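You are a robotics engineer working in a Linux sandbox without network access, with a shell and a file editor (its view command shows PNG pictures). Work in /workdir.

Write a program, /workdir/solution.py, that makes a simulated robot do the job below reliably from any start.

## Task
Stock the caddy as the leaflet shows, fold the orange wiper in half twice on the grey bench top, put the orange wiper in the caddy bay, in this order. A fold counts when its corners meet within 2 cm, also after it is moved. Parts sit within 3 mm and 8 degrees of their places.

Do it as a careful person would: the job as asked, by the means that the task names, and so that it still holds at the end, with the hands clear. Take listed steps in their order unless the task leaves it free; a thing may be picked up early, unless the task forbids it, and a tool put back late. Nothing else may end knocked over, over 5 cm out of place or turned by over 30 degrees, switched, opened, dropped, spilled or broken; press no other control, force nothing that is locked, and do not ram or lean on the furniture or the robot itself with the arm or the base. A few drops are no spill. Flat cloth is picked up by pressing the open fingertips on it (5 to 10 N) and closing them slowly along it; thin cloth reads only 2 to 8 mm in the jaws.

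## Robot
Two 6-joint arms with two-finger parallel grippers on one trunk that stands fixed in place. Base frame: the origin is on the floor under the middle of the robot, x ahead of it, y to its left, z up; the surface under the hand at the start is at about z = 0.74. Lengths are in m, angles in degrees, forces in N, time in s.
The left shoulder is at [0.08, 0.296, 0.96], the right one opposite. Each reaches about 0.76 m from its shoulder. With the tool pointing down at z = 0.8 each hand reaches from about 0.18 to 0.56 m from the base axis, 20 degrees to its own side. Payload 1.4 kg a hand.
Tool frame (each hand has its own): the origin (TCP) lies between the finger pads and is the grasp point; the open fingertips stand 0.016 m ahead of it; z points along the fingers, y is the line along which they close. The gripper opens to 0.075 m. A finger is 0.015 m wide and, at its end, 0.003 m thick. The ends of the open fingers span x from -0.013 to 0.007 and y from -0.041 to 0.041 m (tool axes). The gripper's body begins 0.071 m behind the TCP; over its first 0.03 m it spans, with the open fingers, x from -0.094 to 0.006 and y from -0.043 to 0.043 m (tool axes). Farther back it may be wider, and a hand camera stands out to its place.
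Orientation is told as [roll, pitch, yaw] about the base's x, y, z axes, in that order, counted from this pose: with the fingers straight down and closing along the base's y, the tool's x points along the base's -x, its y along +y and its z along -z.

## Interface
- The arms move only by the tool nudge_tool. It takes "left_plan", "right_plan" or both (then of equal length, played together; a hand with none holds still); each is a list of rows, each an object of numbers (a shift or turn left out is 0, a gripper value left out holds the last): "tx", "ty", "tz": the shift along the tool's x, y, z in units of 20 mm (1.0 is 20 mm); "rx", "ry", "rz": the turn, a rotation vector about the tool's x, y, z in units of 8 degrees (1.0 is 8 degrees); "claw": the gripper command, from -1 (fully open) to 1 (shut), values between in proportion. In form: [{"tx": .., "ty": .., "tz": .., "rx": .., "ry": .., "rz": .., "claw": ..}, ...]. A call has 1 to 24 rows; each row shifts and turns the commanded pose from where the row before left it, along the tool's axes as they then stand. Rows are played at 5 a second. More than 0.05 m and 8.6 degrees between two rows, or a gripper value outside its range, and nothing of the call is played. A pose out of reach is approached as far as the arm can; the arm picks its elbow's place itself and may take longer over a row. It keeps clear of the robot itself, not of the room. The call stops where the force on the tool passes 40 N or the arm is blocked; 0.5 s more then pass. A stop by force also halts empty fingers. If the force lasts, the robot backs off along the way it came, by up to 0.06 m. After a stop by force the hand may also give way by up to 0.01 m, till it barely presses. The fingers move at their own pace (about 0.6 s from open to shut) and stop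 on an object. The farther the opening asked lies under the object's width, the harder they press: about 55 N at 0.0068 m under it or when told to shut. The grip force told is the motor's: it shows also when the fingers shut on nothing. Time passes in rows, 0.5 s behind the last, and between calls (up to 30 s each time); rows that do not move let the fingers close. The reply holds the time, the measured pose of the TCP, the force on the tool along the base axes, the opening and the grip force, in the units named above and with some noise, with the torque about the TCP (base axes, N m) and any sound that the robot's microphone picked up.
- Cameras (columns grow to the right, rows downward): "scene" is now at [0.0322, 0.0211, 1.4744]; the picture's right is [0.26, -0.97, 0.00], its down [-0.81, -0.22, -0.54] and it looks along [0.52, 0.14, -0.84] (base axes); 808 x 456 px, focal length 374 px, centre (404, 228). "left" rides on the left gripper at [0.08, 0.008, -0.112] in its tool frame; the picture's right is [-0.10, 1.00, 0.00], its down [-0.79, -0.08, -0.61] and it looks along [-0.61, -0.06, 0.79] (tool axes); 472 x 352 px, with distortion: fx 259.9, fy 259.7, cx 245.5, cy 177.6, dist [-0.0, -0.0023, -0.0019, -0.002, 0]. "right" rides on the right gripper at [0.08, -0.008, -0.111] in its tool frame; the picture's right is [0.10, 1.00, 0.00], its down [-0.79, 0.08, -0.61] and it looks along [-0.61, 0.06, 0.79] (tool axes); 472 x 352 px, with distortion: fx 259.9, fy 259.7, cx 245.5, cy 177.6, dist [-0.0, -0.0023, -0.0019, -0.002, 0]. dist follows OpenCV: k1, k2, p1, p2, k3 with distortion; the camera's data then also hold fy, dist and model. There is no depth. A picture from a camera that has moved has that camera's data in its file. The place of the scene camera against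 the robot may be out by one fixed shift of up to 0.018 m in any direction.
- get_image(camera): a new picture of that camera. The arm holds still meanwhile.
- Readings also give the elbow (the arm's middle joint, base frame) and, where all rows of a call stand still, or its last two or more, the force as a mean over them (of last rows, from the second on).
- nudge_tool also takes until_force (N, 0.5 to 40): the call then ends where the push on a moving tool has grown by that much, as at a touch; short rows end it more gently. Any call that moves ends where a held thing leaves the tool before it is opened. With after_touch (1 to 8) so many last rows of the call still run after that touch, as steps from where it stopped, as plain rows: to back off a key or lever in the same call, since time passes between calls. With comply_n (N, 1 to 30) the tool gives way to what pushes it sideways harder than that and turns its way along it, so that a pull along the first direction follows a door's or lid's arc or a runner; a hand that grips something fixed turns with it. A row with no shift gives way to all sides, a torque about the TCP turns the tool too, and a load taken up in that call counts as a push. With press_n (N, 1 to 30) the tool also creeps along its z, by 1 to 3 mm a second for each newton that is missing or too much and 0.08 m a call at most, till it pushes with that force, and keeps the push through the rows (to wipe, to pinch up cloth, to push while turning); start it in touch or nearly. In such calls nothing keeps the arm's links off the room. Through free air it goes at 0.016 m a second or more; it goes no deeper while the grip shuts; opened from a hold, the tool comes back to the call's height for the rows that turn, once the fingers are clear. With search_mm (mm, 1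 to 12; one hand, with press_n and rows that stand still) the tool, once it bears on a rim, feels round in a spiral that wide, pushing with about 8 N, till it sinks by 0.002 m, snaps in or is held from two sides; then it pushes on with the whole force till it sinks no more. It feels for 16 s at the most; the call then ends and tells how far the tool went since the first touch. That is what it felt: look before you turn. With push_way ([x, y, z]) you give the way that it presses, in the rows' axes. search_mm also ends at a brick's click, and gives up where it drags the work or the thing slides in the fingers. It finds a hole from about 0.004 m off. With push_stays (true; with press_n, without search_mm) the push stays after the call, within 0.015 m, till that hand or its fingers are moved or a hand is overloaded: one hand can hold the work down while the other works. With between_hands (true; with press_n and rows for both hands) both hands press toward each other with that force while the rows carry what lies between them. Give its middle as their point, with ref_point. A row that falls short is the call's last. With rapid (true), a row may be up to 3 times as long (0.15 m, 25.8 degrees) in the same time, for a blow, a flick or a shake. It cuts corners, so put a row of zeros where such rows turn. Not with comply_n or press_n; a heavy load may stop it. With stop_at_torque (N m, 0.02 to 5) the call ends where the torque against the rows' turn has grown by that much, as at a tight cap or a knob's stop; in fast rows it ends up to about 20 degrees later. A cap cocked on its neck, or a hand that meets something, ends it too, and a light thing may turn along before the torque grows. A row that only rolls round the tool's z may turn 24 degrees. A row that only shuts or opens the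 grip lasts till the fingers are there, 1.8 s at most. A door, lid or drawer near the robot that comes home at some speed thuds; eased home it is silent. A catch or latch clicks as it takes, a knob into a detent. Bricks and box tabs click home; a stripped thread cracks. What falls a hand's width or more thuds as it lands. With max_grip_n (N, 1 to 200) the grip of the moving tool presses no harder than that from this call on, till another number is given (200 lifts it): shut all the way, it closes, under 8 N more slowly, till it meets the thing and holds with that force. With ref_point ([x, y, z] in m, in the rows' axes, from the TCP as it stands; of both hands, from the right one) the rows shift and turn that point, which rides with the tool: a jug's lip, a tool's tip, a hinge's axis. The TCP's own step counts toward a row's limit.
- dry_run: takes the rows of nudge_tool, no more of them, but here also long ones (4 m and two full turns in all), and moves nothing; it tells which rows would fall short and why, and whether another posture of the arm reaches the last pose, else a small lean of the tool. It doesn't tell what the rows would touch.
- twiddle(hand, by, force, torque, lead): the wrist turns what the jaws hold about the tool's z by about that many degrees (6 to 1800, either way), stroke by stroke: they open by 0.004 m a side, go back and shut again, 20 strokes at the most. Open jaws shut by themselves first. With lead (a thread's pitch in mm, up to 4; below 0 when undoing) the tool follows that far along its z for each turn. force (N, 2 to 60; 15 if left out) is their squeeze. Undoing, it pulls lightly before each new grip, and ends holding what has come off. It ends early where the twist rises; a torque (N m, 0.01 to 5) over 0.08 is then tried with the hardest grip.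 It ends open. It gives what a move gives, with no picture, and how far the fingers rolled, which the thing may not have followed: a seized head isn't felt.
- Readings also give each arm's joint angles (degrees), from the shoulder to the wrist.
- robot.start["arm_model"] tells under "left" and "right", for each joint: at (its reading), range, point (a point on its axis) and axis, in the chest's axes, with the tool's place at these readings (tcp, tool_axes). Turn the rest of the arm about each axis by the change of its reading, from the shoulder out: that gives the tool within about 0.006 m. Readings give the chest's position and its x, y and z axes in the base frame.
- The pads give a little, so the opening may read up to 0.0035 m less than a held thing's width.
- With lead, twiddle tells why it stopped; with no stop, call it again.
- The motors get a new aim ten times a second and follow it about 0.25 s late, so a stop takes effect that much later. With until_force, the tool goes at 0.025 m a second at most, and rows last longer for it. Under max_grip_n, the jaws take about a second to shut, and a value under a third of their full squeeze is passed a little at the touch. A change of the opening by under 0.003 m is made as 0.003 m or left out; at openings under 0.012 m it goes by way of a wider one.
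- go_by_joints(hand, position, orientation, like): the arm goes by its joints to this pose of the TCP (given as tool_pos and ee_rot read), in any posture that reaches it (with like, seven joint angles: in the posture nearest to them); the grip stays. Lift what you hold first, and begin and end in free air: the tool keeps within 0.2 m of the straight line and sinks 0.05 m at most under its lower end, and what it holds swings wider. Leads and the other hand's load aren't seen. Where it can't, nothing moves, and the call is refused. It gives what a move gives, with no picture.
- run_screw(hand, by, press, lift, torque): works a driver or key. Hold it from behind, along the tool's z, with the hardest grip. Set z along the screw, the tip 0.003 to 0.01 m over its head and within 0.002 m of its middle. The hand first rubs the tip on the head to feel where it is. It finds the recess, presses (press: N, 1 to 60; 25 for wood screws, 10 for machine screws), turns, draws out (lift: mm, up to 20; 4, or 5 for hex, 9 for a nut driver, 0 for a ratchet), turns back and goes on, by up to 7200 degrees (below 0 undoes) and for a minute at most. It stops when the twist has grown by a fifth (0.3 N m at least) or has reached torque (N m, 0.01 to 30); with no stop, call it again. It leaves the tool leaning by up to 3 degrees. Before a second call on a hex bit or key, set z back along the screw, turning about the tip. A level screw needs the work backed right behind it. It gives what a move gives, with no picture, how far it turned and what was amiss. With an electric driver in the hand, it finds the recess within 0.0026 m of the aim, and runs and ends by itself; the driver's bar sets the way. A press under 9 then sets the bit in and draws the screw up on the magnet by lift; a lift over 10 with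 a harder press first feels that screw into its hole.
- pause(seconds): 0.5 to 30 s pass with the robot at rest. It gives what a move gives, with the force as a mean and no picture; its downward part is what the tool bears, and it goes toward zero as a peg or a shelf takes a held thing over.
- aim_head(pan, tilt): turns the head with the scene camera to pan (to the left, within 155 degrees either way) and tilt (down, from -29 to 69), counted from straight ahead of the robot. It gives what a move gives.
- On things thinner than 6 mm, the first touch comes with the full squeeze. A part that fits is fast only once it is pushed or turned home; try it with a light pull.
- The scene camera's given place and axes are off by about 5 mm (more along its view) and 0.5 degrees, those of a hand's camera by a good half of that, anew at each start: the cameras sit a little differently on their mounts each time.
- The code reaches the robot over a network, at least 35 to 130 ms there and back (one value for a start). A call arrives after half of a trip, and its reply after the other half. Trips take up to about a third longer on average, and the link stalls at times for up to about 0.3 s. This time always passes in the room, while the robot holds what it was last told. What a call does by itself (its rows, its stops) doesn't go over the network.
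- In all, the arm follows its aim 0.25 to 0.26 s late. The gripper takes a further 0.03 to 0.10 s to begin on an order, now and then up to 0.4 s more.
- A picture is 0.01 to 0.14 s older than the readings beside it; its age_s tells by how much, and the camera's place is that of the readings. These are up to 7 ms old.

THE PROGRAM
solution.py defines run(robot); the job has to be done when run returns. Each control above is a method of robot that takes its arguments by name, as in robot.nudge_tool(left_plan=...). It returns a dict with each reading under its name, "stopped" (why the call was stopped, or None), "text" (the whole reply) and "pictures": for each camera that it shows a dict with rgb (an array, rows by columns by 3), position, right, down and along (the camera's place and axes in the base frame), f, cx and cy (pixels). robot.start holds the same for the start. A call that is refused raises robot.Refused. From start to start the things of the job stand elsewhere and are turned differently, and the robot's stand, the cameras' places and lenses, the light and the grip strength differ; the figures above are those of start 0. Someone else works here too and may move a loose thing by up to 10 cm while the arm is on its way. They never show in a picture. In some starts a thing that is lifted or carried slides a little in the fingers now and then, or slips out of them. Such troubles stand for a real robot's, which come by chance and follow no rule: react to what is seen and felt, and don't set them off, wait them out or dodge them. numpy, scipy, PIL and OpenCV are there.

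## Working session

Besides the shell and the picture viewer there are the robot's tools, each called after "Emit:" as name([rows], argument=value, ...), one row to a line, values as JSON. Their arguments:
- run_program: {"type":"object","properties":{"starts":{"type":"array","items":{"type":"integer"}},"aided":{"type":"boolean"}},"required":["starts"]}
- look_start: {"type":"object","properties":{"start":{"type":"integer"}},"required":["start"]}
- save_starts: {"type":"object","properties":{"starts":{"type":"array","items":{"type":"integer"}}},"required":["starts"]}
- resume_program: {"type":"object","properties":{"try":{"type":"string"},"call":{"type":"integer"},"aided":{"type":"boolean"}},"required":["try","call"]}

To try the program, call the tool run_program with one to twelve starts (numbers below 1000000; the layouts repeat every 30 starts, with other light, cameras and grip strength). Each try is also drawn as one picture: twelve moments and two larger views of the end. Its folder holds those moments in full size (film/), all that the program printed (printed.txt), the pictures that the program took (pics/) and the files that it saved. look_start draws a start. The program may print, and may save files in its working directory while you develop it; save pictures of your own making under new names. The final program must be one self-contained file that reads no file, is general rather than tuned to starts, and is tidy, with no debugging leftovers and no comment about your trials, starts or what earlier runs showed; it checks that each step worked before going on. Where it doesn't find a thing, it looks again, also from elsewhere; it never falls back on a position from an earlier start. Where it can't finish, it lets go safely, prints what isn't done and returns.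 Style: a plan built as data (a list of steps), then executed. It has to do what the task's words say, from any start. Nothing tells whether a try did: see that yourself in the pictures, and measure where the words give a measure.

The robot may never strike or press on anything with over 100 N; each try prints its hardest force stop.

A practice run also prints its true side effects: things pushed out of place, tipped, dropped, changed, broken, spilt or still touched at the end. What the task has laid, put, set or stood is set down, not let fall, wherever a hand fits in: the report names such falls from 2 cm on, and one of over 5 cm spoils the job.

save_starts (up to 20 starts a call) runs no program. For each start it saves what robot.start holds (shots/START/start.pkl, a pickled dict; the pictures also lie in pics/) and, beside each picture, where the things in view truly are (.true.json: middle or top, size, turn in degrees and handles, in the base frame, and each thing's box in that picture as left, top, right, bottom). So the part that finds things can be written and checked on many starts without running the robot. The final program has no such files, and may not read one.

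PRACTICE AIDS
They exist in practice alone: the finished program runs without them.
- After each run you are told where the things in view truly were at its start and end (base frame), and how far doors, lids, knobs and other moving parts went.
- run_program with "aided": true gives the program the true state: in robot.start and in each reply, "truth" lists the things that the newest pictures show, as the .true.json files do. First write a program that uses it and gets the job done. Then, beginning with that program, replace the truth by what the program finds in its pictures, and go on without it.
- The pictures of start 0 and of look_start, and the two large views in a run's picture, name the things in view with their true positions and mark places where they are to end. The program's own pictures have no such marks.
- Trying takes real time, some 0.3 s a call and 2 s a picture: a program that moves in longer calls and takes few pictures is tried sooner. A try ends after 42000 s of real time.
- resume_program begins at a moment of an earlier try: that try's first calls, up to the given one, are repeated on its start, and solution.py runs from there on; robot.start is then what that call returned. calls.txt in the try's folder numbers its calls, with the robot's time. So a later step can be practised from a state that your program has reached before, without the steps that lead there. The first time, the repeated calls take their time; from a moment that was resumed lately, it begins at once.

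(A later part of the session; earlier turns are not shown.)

View /workdir/start0/pics/000_scene.png

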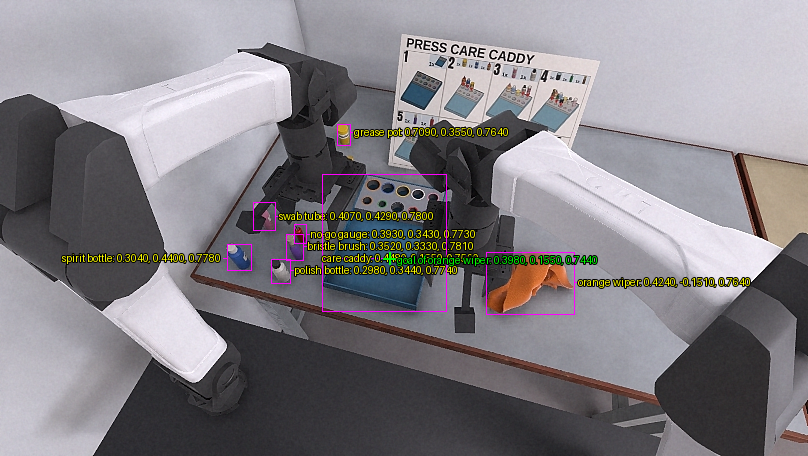

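```bash
cd /workdir/dev; python3 - <<'E'
s=open('src/66_folding.py').read()
a=s.index('def folding_place'); b=s.index('def hem_toward')
s=s[:a]+'''def lay_in_bay(rig, room, hem):
    """Lift the folded cloth by its last crease and draw it out flat on the floor of the bay."""
    middle = carry(room.caddy, BAY_MIDDLE) + (BAY_Z + PLY) * UP - hem.inward * HALF_SIDE / 2
    goal = Hem.straight({hand: corner + middle - hem.middle for hand, corner in hem.corners.items()}, hem.inward)
    held = take_hem(rig, room, hem, 4, goal)
    holds = held.holds_at(room, goal)
    axes = {hand: hold.pose(0)[:3, :3] for hand, hold in holds.items()}
    raise_wiper(rig, room, {hand: tip + CARRYING[0][1] * UP for hand, tip in tips(rig).items()}, axes)
    lead_wiper(rig, room, held.track(goal, CARRYING), axes)
    set_down(rig, holds, 0.015)
    park(rig, room)


def folding_place(room):
    """Where the hems of the first fold are to meet: beside the caddy, in reach of both hands."""
    left = np.array([max(room.front + 0.05, 0.31), min(room.caddy[1, 3] - CADDY_HALF[1] - 0.04, -0.03), WIPER_Z])
    return Hem.straight({"left": left, "right": left - 2 * HALF_SIDE * level(90)}, level(0))


'''+s[b:]
s=s.replace('''LANDING = (0.125, 0.03), (HALF_SIDE, 0.014)
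''','''LANDING = (0.125, 0.03), (HALF_SIDE, 0.014)
CARRYING = (0.10, 0.19), (0.04, 0.19), (-0.02, 0.19), (-0.01, 0.15), (0.03, 0.12), (0.08, 0.085), (0.12, 0.05), (HALF_SIDE, 0.02)
''')
s=s.replace('''    @property
    def inward(self):''','''    @property
    def middle(self):
        return np.mean(list(self.corners.values()), 0)

    @property
    def inward(self):''')
open('src/66_folding.py','w').write(s)
s=open('src/62_handling.py').read()
s=s.replace('def iron_out(rig, hand, way, stroke=0.04):','def iron_out(rig, hand, way, stroke):').replace('def set_down(rig, holds):','def set_down(rig, holds, stroke=0.04):').replace('.pinch.way)\n    rig.move({"right"','.pinch.way, stroke)\n    rig.move({"right"').replace('-holds["left"].pinch.way)','-holds["left"].pinch.way, stroke)')
open('src/62_handling.py','w').write(s)
E
grep -n "BAY_\|CADDY_HALF\|DECK_Z" src/25_things.py | head
cat > f5.py <<'E'
from mock import *
quiet(); Hem.seen_in=lambda s,*a:(s,list(SIDE))
for cx,cy in ((.348,.055),(.498,.055),(.498,.155),(.448,.205)):
    print('----',cx,cy); room=dev_room(pose_of([cx,cy,0])); rig=MockRig(); g=folding_place(room); x0,y0,_=g.corners['left']
    try: fold_in_half(rig,room,g,1,g)
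    except Trouble as e: print('TROUBLE',e)
    report(rig,room,0)
    h=hem_toward(FakeOutline(x0,x0+.145,y0-.295,y0),90,1)
    try: fold_in_half(rig,room,h,2,h)
    except Trouble as e: print('TROUBLE',e)
    report(rig,room,0)
    h=hem_toward(FakeOutline(x0,x0+.145,y0-.145,y0),-90,-1)
    try: lay_in_bay(rig,room,h)
    except Trouble as e: print('TROUBLE',e)
    report(rig,room,0)
E
python3 build.py; python3 f5.py | sed 's/np.float64//g; s/array//g'
```

```text
3:CADDY_HALF = np.array([0.15, 0.10])
4:DECK_Z = BENCH_Z + 0.024
5:BAY_Z = BENCH_Z + 0.004
6:BAY_MIDDLE, BAY_HALF = np.array([-0.05, 0.0, 0.0]), 0.096
36:        return np.array([(0.121, 0.072)[self.row], 0.037 * (2 - self.column), DECK_Z])
---- 0.348 0.055
chosen [((0.8), 0, 0, ([ 0.323, -0.09 ])), ((0.0), 0, 0, ([ 0.323, -0.372]))]
chosen [((0.8), 0, 0, ([ 0.323, -0.09 ])), ((0.0), 0, 0, ([ 0.323, -0.372]))]
chosen [((0.8), 0, 0, ([ 0.323, -0.09 ])), ((0.0), 0, 0, ([ 0.323, -0.372]))]
rows 147 worst spare,clear,gap [ 0.0135 -0.0071  0.1496]
chosen [((0.7), -90, 20, ([ 0.315, -0.098])), ((3.3), 90, 25, ([ 0.45 , -0.098]))]
track left 9 345.6
track right 9 343.7
chosen [((0.7), -90, 20, ([ 0.315, -0.098])), ((3.3), 90, 25, ([ 0.45 , -0.098]))]
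chosen [((0.7), -90, 20, ([ 0.315, -0.098])), ((3.3), 90, 25, ([ 0.45 , -0.098]))]
rows 158 worst spare,clear,gap [ 0.0258 -0.0103  0.0049]
chosen [((30.8), -110, 25, ([ 0.3161, -0.2108])), ((26.6), -260, 25, ([ 0.4497, -0.2139]))]
track left 9 335.4
track right 9 334.1
TROUBLE the hands cannot take the wiper where it lies
rows 35 worst spare,clear,gap [0.0352 0.0229 0.0076]
---- 0.498 0.055
chosen [((0.7), 0, 5, ([ 0.371, -0.09 ])), ((0.0), 0, 0, ([ 0.371, -0.372]))]
chosen [((0.7), 0, 5, ([ 0.371, -0.09 ])), ((0.0), 0, 0, ([ 0.371, -0.372]))]
chosen [((0.7), 0, 5, ([ 0.371, -0.09 ])), ((0.0), 0, 0, ([ 0.371, -0.372]))]
rows 148 worst spare,clear,gap [ 0.0133 -0.0003  0.1532]
chosen [((1.2), -90, 25, ([ 0.363, -0.098])), ((3.3), 90, 30, ([ 0.498, -0.098]))]
track left 9 335.0
track right 9 333.9
chosen [((1.2), -90, 25, ([ 0.363, -0.098])), ((3.3), 90, 30, ([ 0.498, -0.098]))]
chosen [((1.2), -90, 25, ([ 0.363, -0.098])), ((3.3), 90, 30, ([ 0.498, -0.098]))]
rows 156 worst spare,clear,gap [ 0.      0.0294 -0.0011]
TROUBLE the hands cannot take the wiper where it lies
rows 0 worst spare,clear,gap [9, 9, 9]
---- 0.498 0.155
chosen [((0.4), 0, 0, ([ 0.371, -0.035])), ((0.0), 0, 0, ([ 0.371, -0.317]))]
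chosen [((0.4), 0, 0, ([ 0.371, -0.035])), ((0.0), 0, 0, ([ 0.371, -0.317]))]
chosen [((0.4), 0, 0, ([ 0.371, -0.035])), ((0.0), 0, 0, ([ 0.371, -0.317]))]
rows 141 worst spare,clear,gap [0.0121 0.0372 0.1567]
chosen [((1.2), -90, 25, ([ 0.363, -0.043])), ((3.5), 90, 30, ([ 0.498, -0.043]))]
track left 9 325.8
track right 9 324.6
chosen [((1.2), -90, 25, ([ 0.363, -0.043])), ((3.5), 90, 30, ([ 0.498, -0.043]))]
chosen [((1.2), -90, 25, ([ 0.363, -0.043])), ((3.5), 90, 30, ([ 0.498, -0.043]))]
rows 155 worst spare,clear,gap [0.     0.0394 0.0124]
TROUBLE the hands cannot take the wiper where it lies
rows 0 worst spare,clear,gap [9, 9, 9]
---- 0.448 0.205
chosen [((0.6), 0, 0, ([ 0.323, -0.035])), ((0.0), 0, 0, ([ 0.323, -0.317]))]
chosen [((0.6), 0, 0, ([ 0.323, -0.035])), ((0.0), 0, 0, ([ 0.323, -0.317]))]
chosen [((0.6), 0, 0, ([ 0.323, -0.035])), ((0.0), 0, 0, ([ 0.323, -0.317]))]
rows 142 worst spare,clear,gap [0.0174 0.0458 0.1565]
chosen [((0.8), -90, 20, ([ 0.315, -0.043])), ((1.5), 90, 20, ([ 0.45 , -0.043]))]
track left 9 352.9
track right 9 351.0
chosen [((0.8), -90, 20, ([ 0.315, -0.043])), ((1.5), 90, 20, ([ 0.45 , -0.043]))]
chosen [((0.8), -90, 20, ([ 0.315, -0.043])), ((1.9), 90, 25, ([ 0.45 , -0.043]))]
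rows 155 worst spare,clear,gap [0.0128 0.0326 0.0022]
TROUBLE the hands cannot take the wiper where it lies
rows 0 worst spare,clear,gap [9, 9, 9]
```

```bash
cd /workdir/dev; python3 - <<'E'
s=open('src/62_handling.py').read()
a=s.index('def arms_apart'); b=s.index('def hover_over')
s=s[:a]+'''def choose_holds(room, pinches, motions=None):
    """The cheapest hold for each hand, out of several pinches, that keeps the arms apart.

    With motions, only pinches count that a hand can also undo after its motion.
    """
    options = {hand: [] for hand in pinches}
    for hand, pinch in ((hand, pinch) for hand, some in pinches.items() for pinch in some):
        for _, holds in groupby(sorted(holds_for(room, hand, pinch), key=lambda hold: hold.heading), lambda hold: hold.heading):
            holds = list(holds)
            later = holds_for(room, hand, holds[0].pinch.moved(motions[hand])) if motions else holds
            options[hand] += [replace(hold, cost=hold.cost + later[0].cost) for hold in holds if later]
    cheapest = [[(hold, balls_at(hand, hold.pose(0))) for hold in sorted(some, key=lambda hold: hold.cost)[:40]]
                for hand, some in options.items()]
    best, least = None, 200
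    for holds, balls in (zip(*each) for each in product(*cheapest)):
        cost = sum(hold.cost for hold in holds)
        if cost < least and len(holds) == 2:
            cost += crowding(balls_apart(*balls) - 0.015, 0.03)
        if cost < least:
            best, least = dict(zip(options, holds)), cost
    if best is None:
        raise Trouble("the hands cannot take the wiper where it lies")
    dbg('chosen', round(least, 1), [(round(h.heading), h.lean, h.pinch.place[:2]) for h in best.values()])  #dbg
    return best


'''+s[b:]
open('src/62_handling.py','w').write(s)
s=open('src/66_folding.py').read()
a=s.index('def lay_in_bay'); b=s.index('def folding_place')
s=s[:a]+'''def lay_in_bay(rig, room, crease):
    """Lift the folded cloth by the middle of its last crease and draw it out flat on the floor of the bay."""
    inward = crease.inward
    motion = taking(crease.middle + inward * HALF_SIDE / 2, wrapped(4 * -heading_of(inward)) / 4,
                    carry(room.caddy, BAY_MIDDLE) + (BAY_Z + PLY) * UP)
    pinches = [Pinch(crease.middle + inward * (0.03 - PINCH_OPENING / 2), inward, inward * PINCH_OPENING / 2, 4)]
    holds = choose_holds(room, {"right": pinches}, {"right": motion})
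    hover_over(rig, room, holds, 0.05)
    goal = choose_holds(room, {"right": [close_on(rig, holds)["right"].pinch.moved(motion)]})["right"].pose(0)
    axes = {"right": goal[:3, :3]}
    raise_wiper(rig, room, {"right": tips(rig)["right"] + 0.15 * UP}, axes)
    rig.look('scene'); W('hanging')  #dbg
    lead_wiper(rig, room, {"right": [tip_of(goal) + back * motion[:3, :3] @ inward + up * UP for back, up in CARRYING]}, axes)
    touch_down(rig, {"right": goal}, {"right": LIGHT_TOUCH})
    rig.look('scene'); W('placed')  #dbg
    iron_out(rig, "right", -motion[:3, :3] @ inward, 0.015)
    park(rig, room)


'''+s[b:]
import re
s=re.sub(r'CARRYING = .*','CARRYING = (0.0, 0.18), (0.07, 0.18), (0.14, 0.18), (0.13, 0.135), (0.10, 0.11), (0.06, 0.08), (0.025, 0.045), (0.0, 0.02)',s)
open('src/66_folding.py','w').write(s)
E
python3 build.py; python3 f5.py | sed 's/np.float64//g; s/array//g'
```

```text
---- 0.348 0.055
chosen 0.8 [(0, 0, ([ 0.323, -0.09 ])), (0, 0, ([ 0.323, -0.372]))]
chosen 0.8 [(0, 0, ([ 0.323, -0.09 ])), (0, 0, ([ 0.323, -0.372]))]
chosen 0.8 [(0, 0, ([ 0.323, -0.09 ])), (0, 0, ([ 0.323, -0.372]))]
rows 147 worst spare,clear,gap [ 0.0135 -0.0071  0.1496]
chosen 5.0 [(-90, 30, ([ 0.315, -0.098])), (90, 25, ([ 0.45 , -0.098]))]
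chosen 5.0 [(-90, 30, ([ 0.315, -0.098])), (90, 25, ([ 0.45 , -0.098]))]
chosen 5.2 [(-90, 30, ([ 0.315, -0.098])), (90, 25, ([ 0.45 , -0.098]))]
rows 153 worst spare,clear,gap [ 0.0258 -0.0103  0.0234]
chosen 7.4 [(0, 0, ([ 0.3825, -0.218 ]))]
chosen 14.8 [(0, 5, ([ 0.298, -0.006]))]
rows 101 worst spare,clear,gap [0.0124 0.0099 0.0982]
---- 0.498 0.055
chosen 0.7 [(0, 5, ([ 0.371, -0.09 ])), (0, 0, ([ 0.371, -0.372]))]
chosen 0.7 [(0, 5, ([ 0.371, -0.09 ])), (0, 0, ([ 0.371, -0.372]))]
chosen 0.7 [(0, 5, ([ 0.371, -0.09 ])), (0, 0, ([ 0.371, -0.372]))]
rows 148 worst spare,clear,gap [ 0.0133 -0.0003  0.1532]
chosen 5.5 [(-90, 35, ([ 0.363, -0.098])), (90, 30, ([ 0.498, -0.098]))]
chosen 5.5 [(-90, 35, ([ 0.363, -0.098])), (90, 30, ([ 0.498, -0.098]))]
chosen 5.5 [(-90, 35, ([ 0.363, -0.098])), (90, 30, ([ 0.498, -0.098]))]
rows 152 worst spare,clear,gap [0.     0.0276 0.0338]
chosen 7.2 [(0, 0, ([ 0.4305, -0.218 ]))]
chosen 14.4 [(0, 5, ([ 0.448, -0.006]))]
rows 101 worst spare,clear,gap [0.0144 0.0116 0.1765]
---- 0.498 0.155
chosen 0.4 [(0, 0, ([ 0.371, -0.035])), (0, 0, ([ 0.371, -0.317]))]
chosen 0.4 [(0, 0, ([ 0.371, -0.035])), (0, 0, ([ 0.371, -0.317]))]
chosen 0.4 [(0, 0, ([ 0.371, -0.035])), (0, 0, ([ 0.371, -0.317]))]
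rows 141 worst spare,clear,gap [0.0121 0.0372 0.1567]
chosen 5.7 [(-90, 30, ([ 0.363, -0.043])), (90, 35, ([ 0.498, -0.043]))]
chosen 5.7 [(-90, 30, ([ 0.363, -0.043])), (90, 35, ([ 0.498, -0.043]))]
chosen 5.7 [(-90, 30, ([ 0.363, -0.043])), (90, 35, ([ 0.498, -0.043]))]
rows 151 worst spare,clear,gap [0.     0.0387 0.0342]
chosen 9.5 [(0, 0, ([ 0.4305, -0.163 ]))]
chosen 18.9 [(0, 20, ([0.448, 0.094]))]
rows 107 worst spare,clear,gap [0.0148 0.0114 0.1069]
---- 0.448 0.205
chosen 0.6 [(0, 0, ([ 0.323, -0.035])), (0, 0, ([ 0.323, -0.317]))]
chosen 0.6 [(0, 0, ([ 0.323, -0.035])), (0, 0, ([ 0.323, -0.317]))]
chosen 0.6 [(0, 0, ([ 0.323, -0.035])), (0, 0, ([ 0.323, -0.317]))]
rows 142 worst spare,clear,gap [0.0174 0.0458 0.1565]
chosen 3.7 [(-90, 35, ([ 0.315, -0.043])), (90, 20, ([ 0.45 , -0.043]))]
chosen 3.7 [(-90, 35, ([ 0.315, -0.043])), (90, 20, ([ 0.45 , -0.043]))]
chosen 3.7 [(-90, 35, ([ 0.315, -0.043])), (90, 20, ([ 0.45 , -0.043]))]
rows 151 worst spare,clear,gap [0.0024 0.0218 0.0313]
chosen 9.6 [(0, 0, ([ 0.3825, -0.163 ]))]
chosen 19.2 [(0, 20, ([0.398, 0.144]))]
rows 110 worst spare,clear,gap [0.016  0.0115 0.077 ]
```

```bash
cd /workdir/dev; python3 - <<'E'
s=open('mock.py').read()
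s=s.replace("if every and (i%every==0 or i==len(rig.log)-1):","if (every and (i%every==0 or i==len(rig.log)-1)) or (i%2==0 and (min(sp)<0.005 or min(cl)<0.004 or g<0.014)):")
open('mock.py','w').write(s)
E
sed -i 's/for cx,cy in .*/for cx,cy in ((.348,.055),(.498,.055)):/' f5.py; python3 f5.py | sed 's/np.float64//g; s/array//g' | grep -v chosen; grep -n -A4 "def park_pose" src/30_deck.py
```

```text
---- 0.348 0.055
112 tip[ 0.32 -0.09  0.75] hd-0 tilt14>-89 sp0.089 cl-0.003|tip[ 0.32 -0.35  0.75] hd-0 tilt14>89 sp0.207 cl0.048 gap0.218
114 tip[ 0.32 -0.07  0.75] hd-0 tilt14>-89 sp0.099 cl-0.007|tip[ 0.32 -0.35  0.75] hd-0 tilt14>89 sp0.207 cl0.048 gap0.231
116 tip[ 0.32 -0.06  0.75] hd-0 tilt14>-89 sp0.108 cl-0.003|tip[ 0.32 -0.35  0.75] hd-0 tilt14>89 sp0.207 cl0.048 gap0.245
118 tip[ 0.32 -0.06  0.75] hd-0 tilt14>-89 sp0.108 cl-0.003|tip[ 0.32 -0.35  0.75] hd-0 tilt14>89 sp0.207 cl0.048 gap0.245
120 tip[ 0.32 -0.06  0.75] hd-0 tilt14>-89 sp0.108 cl-0.002|tip[ 0.32 -0.35  0.75] hd-0 tilt14>89 sp0.207 cl0.048 gap0.245
122 tip[ 0.32 -0.06  0.76] hd-0 tilt14>-89 sp0.107 cl-0.000|tip[ 0.32 -0.35  0.75] hd-0 tilt14>89 sp0.207 cl0.048 gap0.245
rows 147 worst spare,clear,gap [ 0.0135 -0.0071  0.1496]
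88 tip[ 0.33 -0.1   0.75] hd-98 tilt33>-68 sp0.155 cl0.039|tip[ 0.47 -0.1   0.75] hd84 tilt28>116 sp0.046 cl0.003 gap0.045
90 tip[ 0.33 -0.1   0.75] hd-98 tilt33>-68 sp0.155 cl0.039|tip[ 0.48 -0.1   0.75] hd84 tilt28>116 sp0.033 cl-0.010 gap0.045
92 tip[ 0.33 -0.1   0.75] hd-98 tilt33>-68 sp0.155 cl0.039|tip[ 0.48 -0.1   0.75] hd84 tilt28>116 sp0.033 cl-0.010 gap0.045
94 tip[ 0.33 -0.1   0.75] hd-98 tilt33>-68 sp0.155 cl0.039|tip[ 0.48 -0.1   0.75] hd84 tilt28>116 sp0.033 cl-0.010 gap0.046
96 tip[ 0.33 -0.1   0.75] hd-98 tilt33>-68 sp0.155 cl0.039|tip[ 0.48 -0.1   0.76] hd84 tilt28>116 sp0.032 cl-0.010 gap0.048
rows 153 worst spare,clear,gap [ 0.0258 -0.0103  0.0234]
rows 101 worst spare,clear,gap [0.0124 0.0099 0.0982]
---- 0.498 0.055
118 tip[ 0.37 -0.06  0.75] hd1 tilt15>-69 sp0.084 cl-0.000|tip[ 0.37 -0.35  0.75] hd-0 tilt14>88 sp0.162 cl0.049 gap0.245
120 tip[ 0.37 -0.06  0.75] hd1 tilt15>-69 sp0.084 cl-0.000|tip[ 0.37 -0.35  0.75] hd-0 tilt14>88 sp0.162 cl0.049 gap0.245
122 tip[ 0.37 -0.06  0.75] hd1 tilt15>-69 sp0.084 cl0.003|tip[ 0.37 -0.35  0.75] hd-0 tilt14>88 sp0.162 cl0.049 gap0.245
rows 148 worst spare,clear,gap [ 0.0133 -0.0003  0.1532]
88 tip[ 0.38 -0.1   0.75] hd-100 tilt38>-71 sp0.143 cl0.032|tip[ 0.53 -0.1   0.75] hd82 tilt33>111 sp0.000 cl0.029 gap0.035
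90 tip[ 0.38 -0.1   0.75] hd-100 tilt38>-71 sp0.143 cl0.032|tip[ 0.53 -0.1   0.75] hd82 tilt33>111 sp0.000 cl0.031 gap0.034
92 tip[ 0.38 -0.1   0.75] hd-100 tilt38>-71 sp0.143 cl0.032|tip[ 0.53 -0.1   0.75] hd82 tilt33>111 sp0.000 cl0.031 gap0.034
94 tip[ 0.38 -0.1   0.75] hd-100 tilt38>-71 sp0.143 cl0.032|tip[ 0.53 -0.1   0.75] hd82 tilt33>111 sp0.000 cl0.034 gap0.035
96 tip[ 0.38 -0.1   0.75] hd-100 tilt38>-71 sp0.143 cl0.032|tip[ 0.52 -0.1   0.77] hd82 tilt33>111 sp0.000 cl0.044 gap0.039
rows 152 worst spare,clear,gap [0.     0.0276 0.0338]
rows 101 worst spare,clear,gap [0.0144 0.0116 0.1765]
239:def park_pose(hand):
240-    return tool_pose([0.28, 0.29 * SIDE[hand], 1.14], 0, 55)
241-
242-
243-def deck_viewpoints(room, hand, count=11):
```

```bash
cd /workdir/dev; python3 - <<'E'
s=open('src/62_handling.py').read()
s=s.replace('''    poses = np.array([[hold.pose(), hold.pose(0), shifted(hold.pose(), 0.04 * UP)] for hold in holds])
    points, axes = poses[..., :3, 3], poses[..., :3, :3]
    fits = in_reach(hand, points, axes, spare=0.015, room=7).all(1)
    crowded = crowding(room.clearance(arm_balls(hand, points, axes, PINCH_OPENING)).min(1), 0.015)
''','''    asides = [0.04 * UP, -0.012 * pinch.way * bool(pinch.plies)]
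    poses = np.array([[hold.pose(0)] + [shifted(hold.pose(), aside) for aside in asides] for hold in holds])
    points, axes = poses[..., :3, 3], poses[..., :3, :3]
    fits = in_reach(hand, points, axes, spare=0.015, room=7).all(1)
    crowded = crowding(room.clearance(arm_balls(hand, points, axes, PINCH_OPENING)).min(1), 0.015)
''')
a=s.index('def iron_out'); b=s.index('def lead_wiper')
s=s[:a]+'''def iron_out(rig, hand, way, stroke=0.03):
    """Open the jaws of a hand that rests on the cloth and smooth the freed edge outward with the inner finger."""
    openings = np.r_[0.006, 0.012, np.full(8, 0.016)]
    runs = np.r_[0, 0, 0, np.linspace(0, stroke, 7)] + openings / 2
    pose = rig.arms[hand].pose
    rig.press({hand: [shifted(pose, way * run) for run in runs]}, {hand: [-LIGHT_TOUCH * UP] * len(runs)}, {hand: openings})
    dbg('ironed', hand, np.round(1e3 * (tips(rig)[hand] - tip_of(pose)), 1), rig.arms[hand].force); rig.look(hand); W('ironed')  #dbg
    lift_off(rig, {hand: LIGHT_TOUCH})


def set_down(rig, holds):
    """Set a held hem down; in turn one hand pins it while the other lets go and irons its corner flat."""
    poses = {hand: hold.resting for hand, hold in holds.items()}
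    touch_down(rig, poses, {"left": PIN_WEIGHT, "right": LIGHT_TOUCH})
    [rig.look(hand) for hand in holds]; W('placed')  #dbg
    iron_out(rig, "right", -holds["right"].pinch.way)
    rig.move({"right": [shifted(poses["right"], 0.012 * UP)]}, opening=0.0)
    touch_down(rig, {"right": poses["right"]}, {"right": PIN_WEIGHT})
    iron_out(rig, "left", -holds["left"].pinch.way)
    lift_off(rig, {"right": PIN_WEIGHT})
    [rig.look(hand) for hand in holds]  #dbg


'''+s[b:]
s=s.replace('''    def moved(self, motion):
        return replace(self, pinch=self''','''    @property
    def resting(self):
        """The pose in which the shut hand sets the cloth down again."""
        return at_tip(self.pinch.place + self.pinch.draw + UP * max(self.pinch.plies - 1, 0) * PLY, self.axes)

    def moved(self, motion):
        return replace(self, pinch=self''')
open('src/62_handling.py','w').write(s)
s=open('src/66_folding.py').read()
s=s.replace("hold.pose(0)[:3, :3]","hold.axes").replace('["right"].pose(0)\n','["right"].resting\n').replace("CADDY_HALF[1] - 0.04,","CADDY_HALF[1] - 0.05,")
open('src/66_folding.py','w').write(s)
E
python3 build.py; python3 f5.py | sed 's/np.float64//g; s/array//g' | grep -v chosen
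cat > c18.py <<'E'
def spread_out(rig,room,hem):
    goal=folding_place(room)
    holds=choose_holds(room,{h:hem.pleats(h) for h in SIDE}); hover_over(rig,room,holds,0.03); held=HeldHem(hem,close_on(rig,holds))
    axes={h:tool_axes(heading_of(goal.corners[h]-arm_root(h))/2,20) for h in SIDE}
    raise_wiper(rig,room,{h:t[0] for h,t in held.track(goal,[HANGING]).items()},axes)
    lead_wiper(rig,room,held.track(goal,DRAWING+((-0.02,0.15),(0.0,0.10),(0.01,0.05),(0.0,0.03))),axes)
    rig.shift(dict.fromkeys(SIDE,0.002*UP),opening=0.03,rest=2); rig.shift(dict.fromkeys(SIDE,0.04*UP)); park(rig,room)
def run(robot):
    rig,caddy=dev_setup(robot,park=False); rig.look('scene'); room=dev_room(caddy); room.parts={}
    travel(rig,room,{k:park_pose(k) for k in SIDE},opening=0.04)
    o=survey(rig,'flat'); spread_out(rig,room,hem_toward(o,180,-1)); g=folding_place(room)
    o=survey(rig,'spread'); fold_in_half(rig,room,g.seen_in([rig.look('scene')],0.07)[0],1,g)
    o=survey(rig,'strip'); h=hem_toward(o,90,1); fold_in_half(rig,room,h,2,h)
    o=survey(rig,'square'); lay_in_bay(rig,room,hem_toward(o,-90,-1)); survey(rig,'bay')
E
python3 build.py c18.py 25
```

```text
---- 0.348 0.055
rows 146 worst spare,clear,gap [0.0135 0.0138 0.103 ]
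76 tip[ 0.33 -0.11  0.76] hd-96 tilt36>-79 sp0.150 cl0.042|tip[ 0.43 -0.11  0.76] hd90 tilt20>89 sp0.131 cl0.029 gap0.003
78 tip[ 0.33 -0.11  0.76] hd-90 tilt36>-90 sp0.130 cl0.041|tip[ 0.43 -0.11  0.76] hd90 tilt20>89 sp0.131 cl0.029 gap-0.022
80 tip[ 0.33 -0.11  0.75] hd-90 tilt36>-90 sp0.130 cl0.035|tip[ 0.43 -0.11  0.75] hd90 tilt20>89 sp0.132 cl0.025 gap-0.022
82 tip[ 0.33 -0.11  0.75] hd-90 tilt36>-90 sp0.131 cl0.033|tip[ 0.43 -0.11  0.75] hd90 tilt20>89 sp0.132 cl0.023 gap-0.022
84 tip[ 0.33 -0.11  0.75] hd-90 tilt36>-90 sp0.131 cl0.033|tip[ 0.44 -0.11  0.75] hd90 tilt20>89 sp0.129 cl0.023 gap-0.020
86 tip[ 0.33 -0.11  0.75] hd-90 tilt36>-90 sp0.131 cl0.033|tip[ 0.44 -0.11  0.75] hd90 tilt20>89 sp0.125 cl0.022 gap-0.015
88 tip[ 0.33 -0.11  0.75] hd-90 tilt36>-90 sp0.131 cl0.033|tip[ 0.45 -0.11  0.75] hd90 tilt20>89 sp0.120 cl0.021 gap-0.011
90 tip[ 0.33 -0.11  0.75] hd-90 tilt36>-90 sp0.131 cl0.033|tip[ 0.46 -0.11  0.75] hd90 tilt20>89 sp0.111 cl0.021 gap-0.002
92 tip[ 0.33 -0.11  0.75] hd-90 tilt36>-90 sp0.131 cl0.033|tip[ 0.47 -0.11  0.75] hd90 tilt20>89 sp0.102 cl0.022 gap0.007
94 tip[ 0.33 -0.11  0.75] hd-90 tilt36>-90 sp0.131 cl0.033|tip[ 0.47 -0.11  0.75] hd90 tilt20>89 sp0.097 cl0.023 gap0.012
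96 tip[ 0.33 -0.11  0.75] hd-90 tilt36>-90 sp0.131 cl0.033|tip[ 0.47 -0.11  0.75] hd90 tilt20>89 sp0.097 cl0.023 gap0.012
98 tip[ 0.33 -0.11  0.75] hd-90 tilt36>-90 sp0.131 cl0.033|tip[ 0.47 -0.11  0.76] hd90 tilt20>89 sp0.096 cl0.026 gap0.012
102 tip[ 0.33 -0.11  0.75] hd-90 tilt36>-90 sp0.131 cl0.033|tip[ 0.43 -0.11  0.76] hd90 tilt20>89 sp0.130 cl0.032 gap-0.021
104 tip[ 0.33 -0.11  0.75] hd-90 tilt36>-90 sp0.131 cl0.033|tip[ 0.43 -0.11  0.76] hd90 tilt20>89 sp0.131 cl0.030 gap-0.021
106 tip[ 0.33 -0.11  0.75] hd-90 tilt36>-90 sp0.131 cl0.033|tip[ 0.43 -0.11  0.75] hd90 tilt20>89 sp0.132 cl0.025 gap-0.022
108 tip[ 0.33 -0.11  0.75] hd-90 tilt36>-90 sp0.131 cl0.033|tip[ 0.43 -0.11  0.75] hd90 tilt20>89 sp0.132 cl0.023 gap-0.022
110 tip[ 0.33 -0.11  0.75] hd-90 tilt36>-90 sp0.133 cl0.036|tip[ 0.43 -0.11  0.75] hd90 tilt20>89 sp0.132 cl0.023 gap-0.019
112 tip[ 0.33 -0.11  0.75] hd-90 tilt36>-90 sp0.136 cl0.041|tip[ 0.43 -0.11  0.75] hd90 tilt20>89 sp0.132 cl0.023 gap-0.015
114 tip[ 0.32 -0.11  0.75] hd-90 tilt36>-90 sp0.139 cl0.046|tip[ 0.43 -0.11  0.75] hd90 tilt20>89 sp0.132 cl0.023 gap-0.010
116 tip[ 0.31 -0.11  0.75] hd-90 tilt36>-90 sp0.145 cl0.046|tip[ 0.43 -0.11  0.75] hd90 tilt20>89 sp0.132 cl0.023 gap-0.001
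118 tip[ 0.3  -0.11  0.75] hd-90 tilt36>-90 sp0.151 cl0.046|tip[ 0.43 -0.11  0.75] hd90 tilt20>89 sp0.132 cl0.023 gap0.009
124 tip[ 0.3  -0.11  0.76] hd-90 tilt36>-90 sp0.154 cl0.049|tip[ 0.43 -0.11  0.75] hd90 tilt20>89 sp0.132 cl0.023 gap0.013
126 tip[ 0.3  -0.11  0.78] hd-90 tilt36>-90 sp0.151 cl0.057|tip[ 0.43 -0.11  0.75] hd90 tilt20>89 sp0.132 cl0.023 gap0.002
128 tip[ 0.3  -0.11  0.78] hd-90 tilt36>-90 sp0.151 cl0.057|tip[ 0.43 -0.11  0.75] hd90 tilt20>89 sp0.132 cl0.023 gap0.002
130 tip[ 0.3  -0.11  0.78] hd-90 tilt36>-90 sp0.151 cl0.057|tip[ 0.43 -0.11  0.75] hd90 tilt20>89 sp0.132 cl0.024 gap0.003
132 tip[ 0.3  -0.11  0.78] hd-90 tilt36>-90 sp0.151 cl0.057|tip[ 0.43 -0.11  0.76] hd90 tilt20>89 sp0.131 cl0.030 gap0.007
rows 157 worst spare,clear,gap [ 0.0195  0.0137 -0.0222]
TROUBLE the hands cannot take the wiper where it lies
rows 0 worst spare,clear,gap [9, 9, 9]
---- 0.498 0.055
rows 150 worst spare,clear,gap [0.0089 0.0268 0.1032]
76 tip[ 0.38 -0.11  0.76] hd-93 tilt36>-84 sp0.108 cl0.042|tip[ 0.48 -0.11  0.76] hd90 tilt30>89 sp0.102 cl0.048 gap0.007
78 tip[ 0.38 -0.11  0.76] hd-90 tilt36>-90 sp0.097 cl0.039|tip[ 0.48 -0.11  0.76] hd90 tilt30>89 sp0.103 cl0.048 gap-0.002
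80 tip[ 0.38 -0.11  0.75] hd-90 tilt36>-90 sp0.097 cl0.034|tip[ 0.48 -0.11  0.75] hd90 tilt30>89 sp0.103 cl0.047 gap-0.002
82 tip[ 0.38 -0.11  0.75] hd-90 tilt36>-90 sp0.097 cl0.033|tip[ 0.48 -0.11  0.75] hd90 tilt30>89 sp0.103 cl0.046 gap-0.002
84 tip[ 0.38 -0.11  0.75] hd-90 tilt36>-90 sp0.097 cl0.033|tip[ 0.49 -0.11  0.75] hd90 tilt30>89 sp0.097 cl0.046 gap0.001
86 tip[ 0.38 -0.11  0.75] hd-90 tilt36>-90 sp0.097 cl0.033|tip[ 0.49 -0.11  0.75] hd90 tilt30>89 sp0.095 cl0.046 gap0.003
88 tip[ 0.38 -0.11  0.75] hd-90 tilt36>-90 sp0.097 cl0.033|tip[ 0.5  -0.11  0.75] hd90 tilt30>89 sp0.086 cl0.046 gap0.010
100 tip[ 0.38 -0.11  0.75] hd-90 tilt36>-90 sp0.097 cl0.033|tip[ 0.5  -0.11  0.77] hd90 tilt30>89 sp0.082 cl0.051 gap0.012
102 tip[ 0.38 -0.11  0.75] hd-90 tilt36>-90 sp0.097 cl0.033|tip[ 0.48 -0.11  0.76] hd90 tilt30>89 sp0.102 cl0.049 gap-0.002
104 tip[ 0.38 -0.11  0.75] hd-90 tilt36>-90 sp0.097 cl0.033|tip[ 0.48 -0.11  0.76] hd90 tilt30>89 sp0.103 cl0.048 gap-0.002
106 tip[ 0.38 -0.11  0.75] hd-90 tilt36>-90 sp0.097 cl0.033|tip[ 0.48 -0.11  0.75] hd90 tilt30>89 sp0.103 cl0.047 gap-0.002
108 tip[ 0.38 -0.11  0.75] hd-90 tilt36>-90 sp0.097 cl0.033|tip[ 0.48 -0.11  0.75] hd90 tilt30>89 sp0.103 cl0.046 gap-0.002
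110 tip[ 0.38 -0.11  0.75] hd-90 tilt36>-90 sp0.102 cl0.033|tip[ 0.48 -0.11  0.75] hd90 tilt30>89 sp0.103 cl0.046 gap0.002
112 tip[ 0.37 -0.11  0.75] hd-90 tilt36>-90 sp0.103 cl0.033|tip[ 0.48 -0.11  0.75] hd90 tilt30>89 sp0.103 cl0.046 gap0.003
114 tip[ 0.36 -0.11  0.75] hd-90 tilt36>-90 sp0.110 cl0.033|tip[ 0.48 -0.11  0.75] hd90 tilt30>89 sp0.103 cl0.046 gap0.010
126 tip[ 0.34 -0.11  0.78] hd-90 tilt36>-90 sp0.121 cl0.058|tip[ 0.48 -0.11  0.75] hd90 tilt30>89 sp0.103 cl0.046 gap0.014
128 tip[ 0.34 -0.11  0.78] hd-90 tilt36>-90 sp0.121 cl0.058|tip[ 0.48 -0.11  0.75] hd90 tilt30>89 sp0.103 cl0.046 gap0.014
rows 155 worst spare,clear,gap [ 0.0237  0.0277 -0.0025]
TROUBLE the hands cannot take the wiper where it lies
rows 0 worst spare,clear,gap [9, 9, 9]
```

Emit:
resume_program(try="025_start25", call=95, aided=true)

```text
start 25: the program ran to its end; ended at 243 s after 41 calls; force stops 0; side effects: press wiper is still touched; picture: runs/048_start25/film.png
truly, at the start (base frame, m): oil bottle middle [0.507, 0.265, 0.784], turned -85.0 degrees; spirit bottle middle [0.41, 0.229, 0.778], turned -69.0 degrees; grease pot middle [0.462, 0.385, 0.764], turned 4.0 degrees; polish bottle middle [0.58, 0.252, 0.774], turned -128.0 degrees; swab tube middle [0.555, 0.142, 0.78], turned 46.0 degrees; brass brush middle [0.453, 0.217, 0.781], turned -90.0 degrees; go gauge middle [0.301, 0.254, 0.773], turned -85.0 degrees; loupe middle [0.197, 0.29, 0.761], turned 62.0 degrees; no-go gauge middle [0.254, 0.328, 0.773], turned -67.0 degrees; bristle brush middle [0.225, 0.215, 0.781], turned -93.0 degrees; orange wiper middle [0.373, -0.197, 0.763], its own corners [[0.375, -0.222, 0.741], [0.304, -0.263, 0.741], [0.411, -0.177, 0.748], [0.425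, -0.092, 0.741]], 23% lying open; grey bench top top [0.498, -0.16, 0.74], turned -90.0 degrees; caddy bay top [0.298, 0.055, 0.744], turned -90.0 degrees; care caddy middle [0.348, 0.055, 0.752], turned -90.0 degrees; leaflet middle [0.707, -0.02, 0.873], turned -88.0 degrees
truly, at the end (base frame, m): spirit bottle middle [0.41, 0.229, 0.778], turned -69.0 degrees; swab tube middle [0.555, 0.142, 0.78], turned 46.0 degrees; brass brush middle [0.453, 0.217, 0.781], turned -90.0 degrees; go gauge middle [0.301, 0.254, 0.773], turned -85.0 degrees; loupe middle [0.197, 0.29, 0.761], turned 62.0 degrees; bristle brush middle [0.225, 0.215, 0.781], turned -93.0 degrees; orange wiper middle [0.462, -0.254, 0.829], its own corners [[0.37, -0.123, 0.742], [0.465, -0.108, 0.942], [0.466, -0.364, 0.943], [0.402, -0.411, 0.741]], 40% lying open; grey bench top top [0.498, -0.16, 0.74], turned -90.0 degrees; caddy bay top [0.298, 0.055, 0.744], turned -90.0 degrees; care caddy middle [0.348, 0.055, 0.752], turned -90.0 degrees; leaflet middle [0.707, -0.02, 0.873], turned -88.0 degrees
```

```bash
cd /workdir/dev; X='track' ./L.sh 048_start25 4 0.7; tail -3 ../runs/048_start25/moves.txt | cut -c1-300
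```

```text
[c3 t185.3] flat 0.0848 [([0.268, -0.387], 97, [0.204, 0.22], 0.003), ([0.547, -0.365], 86, [0.284, 0.156], 0.004), ([0.522, -0.074], 96, [0.292, 0.292], 0.002), ([0.231, -0.095], 89, [0.248, 0.292], 0.003)]
[c3 t185.3] wiper flat [[0.233, -0.096, 0.744], [0.525, -0.072, 0.743], [0.549, -0.362, 0.741], [0.271, -0.386, 0.741]] 0.96 0.758 sides [0.292 0.293 0.291 0.279]
[c3 t185.3] flat fold1 err [0.2925 0.291 ] all 0.4131
[c3 t185.3] chosen 0.0 [(-68, 0, ([ 0.257 , -0.1062])), (-23, 0, ([ 0.2831, -0.3616]))]
[c8 t196.1] touch {'left': (([-0.1,  0.2, -0.1]), ([-0.3,  0.3, 10.2])), 'right': (([-2.4,  1. , -1.5]), ([ 0.1, -1.1,  6.4]))}
[c13 t199.4] closed [0.0019, 0.0024]
[c13 t199.4] wiper closed [[0.264, -0.093, 0.741], [0.52, -0.07, 0.741], [0.55, -0.361, 0.741], [0.28, -0.36, 0.741]] 0.92 0.755 sides [0.267 0.257 0.293 0.27 ]
[c20 t218.0] spread 0.0472 [([0.375, -0.376], 91, [0.064, 0.292], 0.002), ([0.457, -0.39], 149, [0.092, 0.048], 0.001), ([0.534, -0.383], 92, [0.212, 0.08], 0.001), ([0.533, -0.088], 84, [0.156, 0.056], 0.004), ([0.379, -0.086], 8
[c20 t218.0] wiper spread [[0.493, -0.1, 0.743], [0.382, -0.085, 0.741], [0.376, -0.373, 0.744], [0.446, -0.381, 0.742]] 0.53 0.78 sides [0.285 0.112 0.288 0.07 ]
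[c20 t218.0] spread fold1 err [0.112  0.0705] all 0.3028
[c21 t218.0] seen 7 [(([ 0.379 , -0.0865]), 88, ([0.292, 0.148]), (0.003))]
[c21 t218.0] seen 7 [(([ 0.3756, -0.3765]), 91, ([0.064, 0.292]), (0.002))]
[c21 t218.0] hem {'left': ([ 0.379 , -0.0865,  0.742 ]), 'right': ([ 0.3756, -0.3765,  0.742 ])} ['left', 'right']
[c21 t218.0] chosen 4.4 [(1, 15, ([ 0.3921, -0.0912])), (-2, 0, ([ 0.3888, -0.3719]))]
[c25 t224.1] seen 8 []
[c25 t224.1] seen 9 [(([ 0.3824, -0.086 ]), 88, ([0.188, 0.172]), (0.002))]
[c25 t224.1] seen 8 []
[c25 t224.1] seen 10 [(([ 0.3777, -0.3762]), 89, ([0.164, 0.176]), (0.003))]
[c25 t224.1] hem {'left': ([ 0.3824, -0.086 ,  0.742 ]), 'right': ([ 0.3777, -0.3762,  0.742 ])} ['left', 'right']
[c29 t229.8] touch {'left': (([-0.1,  1.3, -0.3]), ([-1.3,  1.6,  4.8])), 'right': (([-2.8,  0.8, -2.1]), ([ 0.5, -1. ,  4.6]))}
[c34 t233.2] closed [0.0016, 0.0022]
[c34 t233.2] wiper closed [[0.488, -0.104, 0.743], [0.398, -0.101, 0.757], [0.377, -0.356, 0.753], [0.431, -0.383, 0.744]] 0.49 0.772 sides [0.285 0.091 0.256 0.061]
[c35 t234.3] chosen 0.9 [(0, 0, ([ 0.3229, -0.0991])), (0, 0, ([ 0.3202, -0.3817]))]
[c37 t239.3] wiper hanging [[0.288, -0.134, 0.78], [0.237, -0.11, 1.058], [0.227, -0.361, 1.058], [0.237, -0.409, 0.828]] 0.19 1.067 sides [0.284 0.284 0.251 0.235]
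[c41 t242.8] wiper top [[0.37, -0.123, 0.742], [0.465, -0.108, 0.942], [0.466, -0.364, 0.943], [0.402, -0.411, 0.741]] 0.4 0.947 sides [0.29  0.222 0.256 0.217]
[c41 t242.8] seen 16 []
[c41 t242.8] hem {'left': ([ 0.31  , -0.0954,  0.742 ]), 'right': ([ 0.31  , -0.3874,  0.742 ])} []
[c41 t242.8] Traceback (most recent call last):
  File "solution.py", line 1875, in run
    try: _run(Rec(robot))
         ~~~~^^^^^^^^^^^^
  File "solution.py", line 1869, in run
    o=survey(rig,'spread'); fold_in_half(rig,room,g.seen_in([rig.look('scene')],0.07)[0],1,g)
                            ~~~~~~~~~~~~^^^^^^^^^^^^^^^^^^^^^^^^^^^^^^^^^^^^^^^^^^^^^^^^^^^^^
  File "solution.py", line 1750, in fold_in_half
    goal = goal.target_in(views, 0.06)
  File "solution.py", line 1701, in target_in
    raise Trouble("the corners to fold onto are not seen")
<run_path>.Trouble: the corners to fold onto are not seen

c36 t239.3 right at [ 0.2347 -0.362   1.0644] off [-2.5  1.3  0.1] [ 0.14 -0.16 -0.04  0.61  0.07  0.1 ] F [-0.03 -0.09  0.25] open 0.0022 {} None []
c38 t242.8 left at [ 0.4683 -0.1089  0.9454] off [-1.8  2.1  1.2] [ 0.1  -0.6   0.58  0.42  0.63  0.36] F [-1.6  1.6 -0.8] open 0.0016 {} None []
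c38 t242.8 right at [ 0.4751 -0.3638  0.9489] off [0.4 2.3 0.1] [ 0.27  0.26 -0.44  0.41 -0.13 -0.09] F [-2.1 -0.3 -0.2] open 0.0022 {} None []
```

View /workdir/view/v.png

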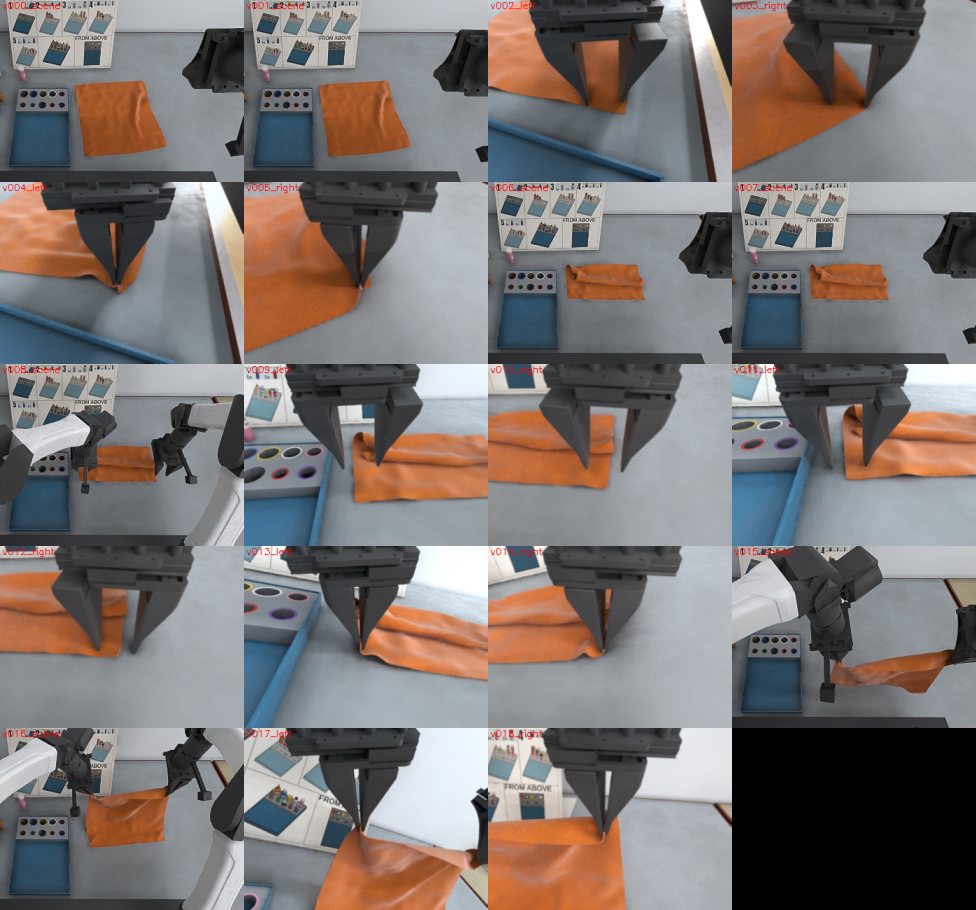

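```bash
cd /workdir/dev; python3 - <<'E'
import re
s=open('src/62_handling.py').read()
a=s.index('    @property\n    def resting'); b=s.index('    def moved(self, motion):\n        return replace(self, pinch=self')
s=s[:a]+s[b:]
s=s.replace("hold.resting","hold.pose(0)")
s=s.replace('''    asides = [0.04 * UP, -0.012 * pinch.way * bool(pinch.plies)]
    poses = np.array([[hold.pose(0)] + [shifted(hold.pose(), aside) for aside in asides] for hold in holds])
''','''    outward = -0.025 * pinch.way * bool(pinch.plies)
    poses = np.array([[hold.pose(), shifted(hold.pose(), 0.04 * UP), shifted(hold.pose(0), outward)] for hold in holds])
''')
s=s.replace('''    rig.press({hand: [shifted(pose, way * run) for run in runs]}, {hand: [-LIGHT_TOUCH * UP] * len(runs)}, {hand: openings})
''','''    rises = abs(pose[2, 1]) * openings / 2
    rig.press({hand: [shifted(pose, way * run + UP * rise) for run, rise in zip(runs, rises)]},
              {hand: [-LIGHT_TOUCH * UP] * len(runs)}, {hand: openings})
''')
open('src/62_handling.py','w').write(s)
s=open('src/66_folding.py').read()
s=s.replace("hold.axes","hold.pose(0)[:3, :3]").replace('["right"].resting\n','["right"].pose(0)\n')
s=re.sub(r'HANGING = .*','HANGING = 0.245, 0.315',s)
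s=re.sub(r'DRAWING = .*','DRAWING = (0.24, 0.28), (0.21, 0.25), (0.17, 0.22), (0.11, 0.20), (0.05, 0.20)',s)
s=re.sub(r'TURNING = .*','TURNING = (0.015, 0.178), (-0.016, 0.15), (-0.016, 0.135), (0.02, 0.115), (0.06, 0.085), (0.10, 0.05)',s)
s=s.replace("goal.target_in(views, 0.06)","goal.target_in(views, 0.10)").replace("for camera in (\"scene\", *SIDE)], 0.02)\n    holds","for camera in (\"scene\", *SIDE)], 0.025)\n    holds")
open('src/66_folding.py','w').write(s)
s=open('c18.py').read()
s=s.replace("((-0.02,0.15),(0.0,0.10),(0.01,0.05),(0.0,0.03))","((0.0,0.16),(-0.03,0.10),(-0.04,0.05),(-0.05,0.03))")
open('c18.py','w').write(s)
E
python3 build.py; python3 f5.py | sed 's/np.float64//g; s/array//g' | cut -c1-150 | tail -30; python3 build.py c18.py 25
```

```text
---- 0.348 0.055
chosen 1.7 [(0, 15, ([ 0.323, -0.1  ])), (0, 0, ([ 0.323, -0.382]))]
chosen 1.7 [(0, 15, ([ 0.323, -0.1  ])), (0, 0, ([ 0.323, -0.382]))]
chosen 1.6 [(0, 15, ([ 0.323, -0.1  ])), (0, 0, ([ 0.323, -0.382]))]
rows 150 worst spare,clear,gap [0.0149 0.0211 0.1443]
chosen 4.7 [(-90, 35, ([ 0.315, -0.108])), (90, 20, ([ 0.45 , -0.108]))]
chosen 4.7 [(-90, 35, ([ 0.315, -0.108])), (90, 20, ([ 0.45 , -0.108]))]
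chosen 4.7 [(-90, 35, ([ 0.315, -0.108])), (90, 20, ([ 0.45 , -0.108]))]
90 tip[ 0.33 -0.11  0.75] hd-100 tilt38>-71 sp0.165 cl0.043|tip[ 0.47 -0.11  0.75] hd85 tilt24>122 sp0.039 cl0.002 gap0.048
92 tip[ 0.33 -0.11  0.75] hd-100 tilt38>-71 sp0.165 cl0.043|tip[ 0.47 -0.11  0.75] hd85 tilt24>122 sp0.039 cl0.002 gap0.048
94 tip[ 0.33 -0.11  0.75] hd-100 tilt38>-71 sp0.165 cl0.043|tip[ 0.47 -0.11  0.76] hd85 tilt24>122 sp0.038 cl0.002 gap0.050
96 tip[ 0.33 -0.11  0.75] hd-100 tilt38>-71 sp0.165 cl0.043|tip[ 0.47 -0.11  0.78] hd85 tilt24>122 sp0.036 cl0.002 gap0.058
rows 152 worst spare,clear,gap [0.0222 0.0018 0.0267]
TROUBLE the hands cannot take the wiper where it lies
rows 0 worst spare,clear,gap [9, 9, 9]
---- 0.498 0.055
chosen 1.0 [(0, 10, ([ 0.371, -0.1  ])), (0, 0, ([ 0.371, -0.382]))]
chosen 1.0 [(0, 10, ([ 0.371, -0.1  ])), (0, 0, ([ 0.371, -0.382]))]
chosen 0.9 [(0, 10, ([ 0.371, -0.1  ])), (0, 0, ([ 0.371, -0.382]))]
rows 150 worst spare,clear,gap [0.0132 0.0216 0.1511]
chosen 6.6 [(-90, 35, ([ 0.363, -0.108])), (80, 30, ([ 0.4977, -0.1111]))]
chosen 6.6 [(-90, 35, ([ 0.363, -0.108])), (80, 30, ([ 0.4977, -0.1111]))]
chosen 6.4 [(-90, 40, ([ 0.363, -0.108])), (80, 20, ([ 0.4977, -0.1111]))]
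96 tip[ 0.38 -0.11  0.75] hd-102 tilt43>-74 sp0.150 cl0.020|tip[ 0.52 -0.11  0.76] hd75 tilt24>112 sp0.005 cl0.038 gap0.046
rows 153 worst spare,clear,gap [0.0031 0.0196 0.0355]
TROUBLE the hands cannot take the wiper where it lies
rows 0 worst spare,clear,gap [9, 9, 9]
```

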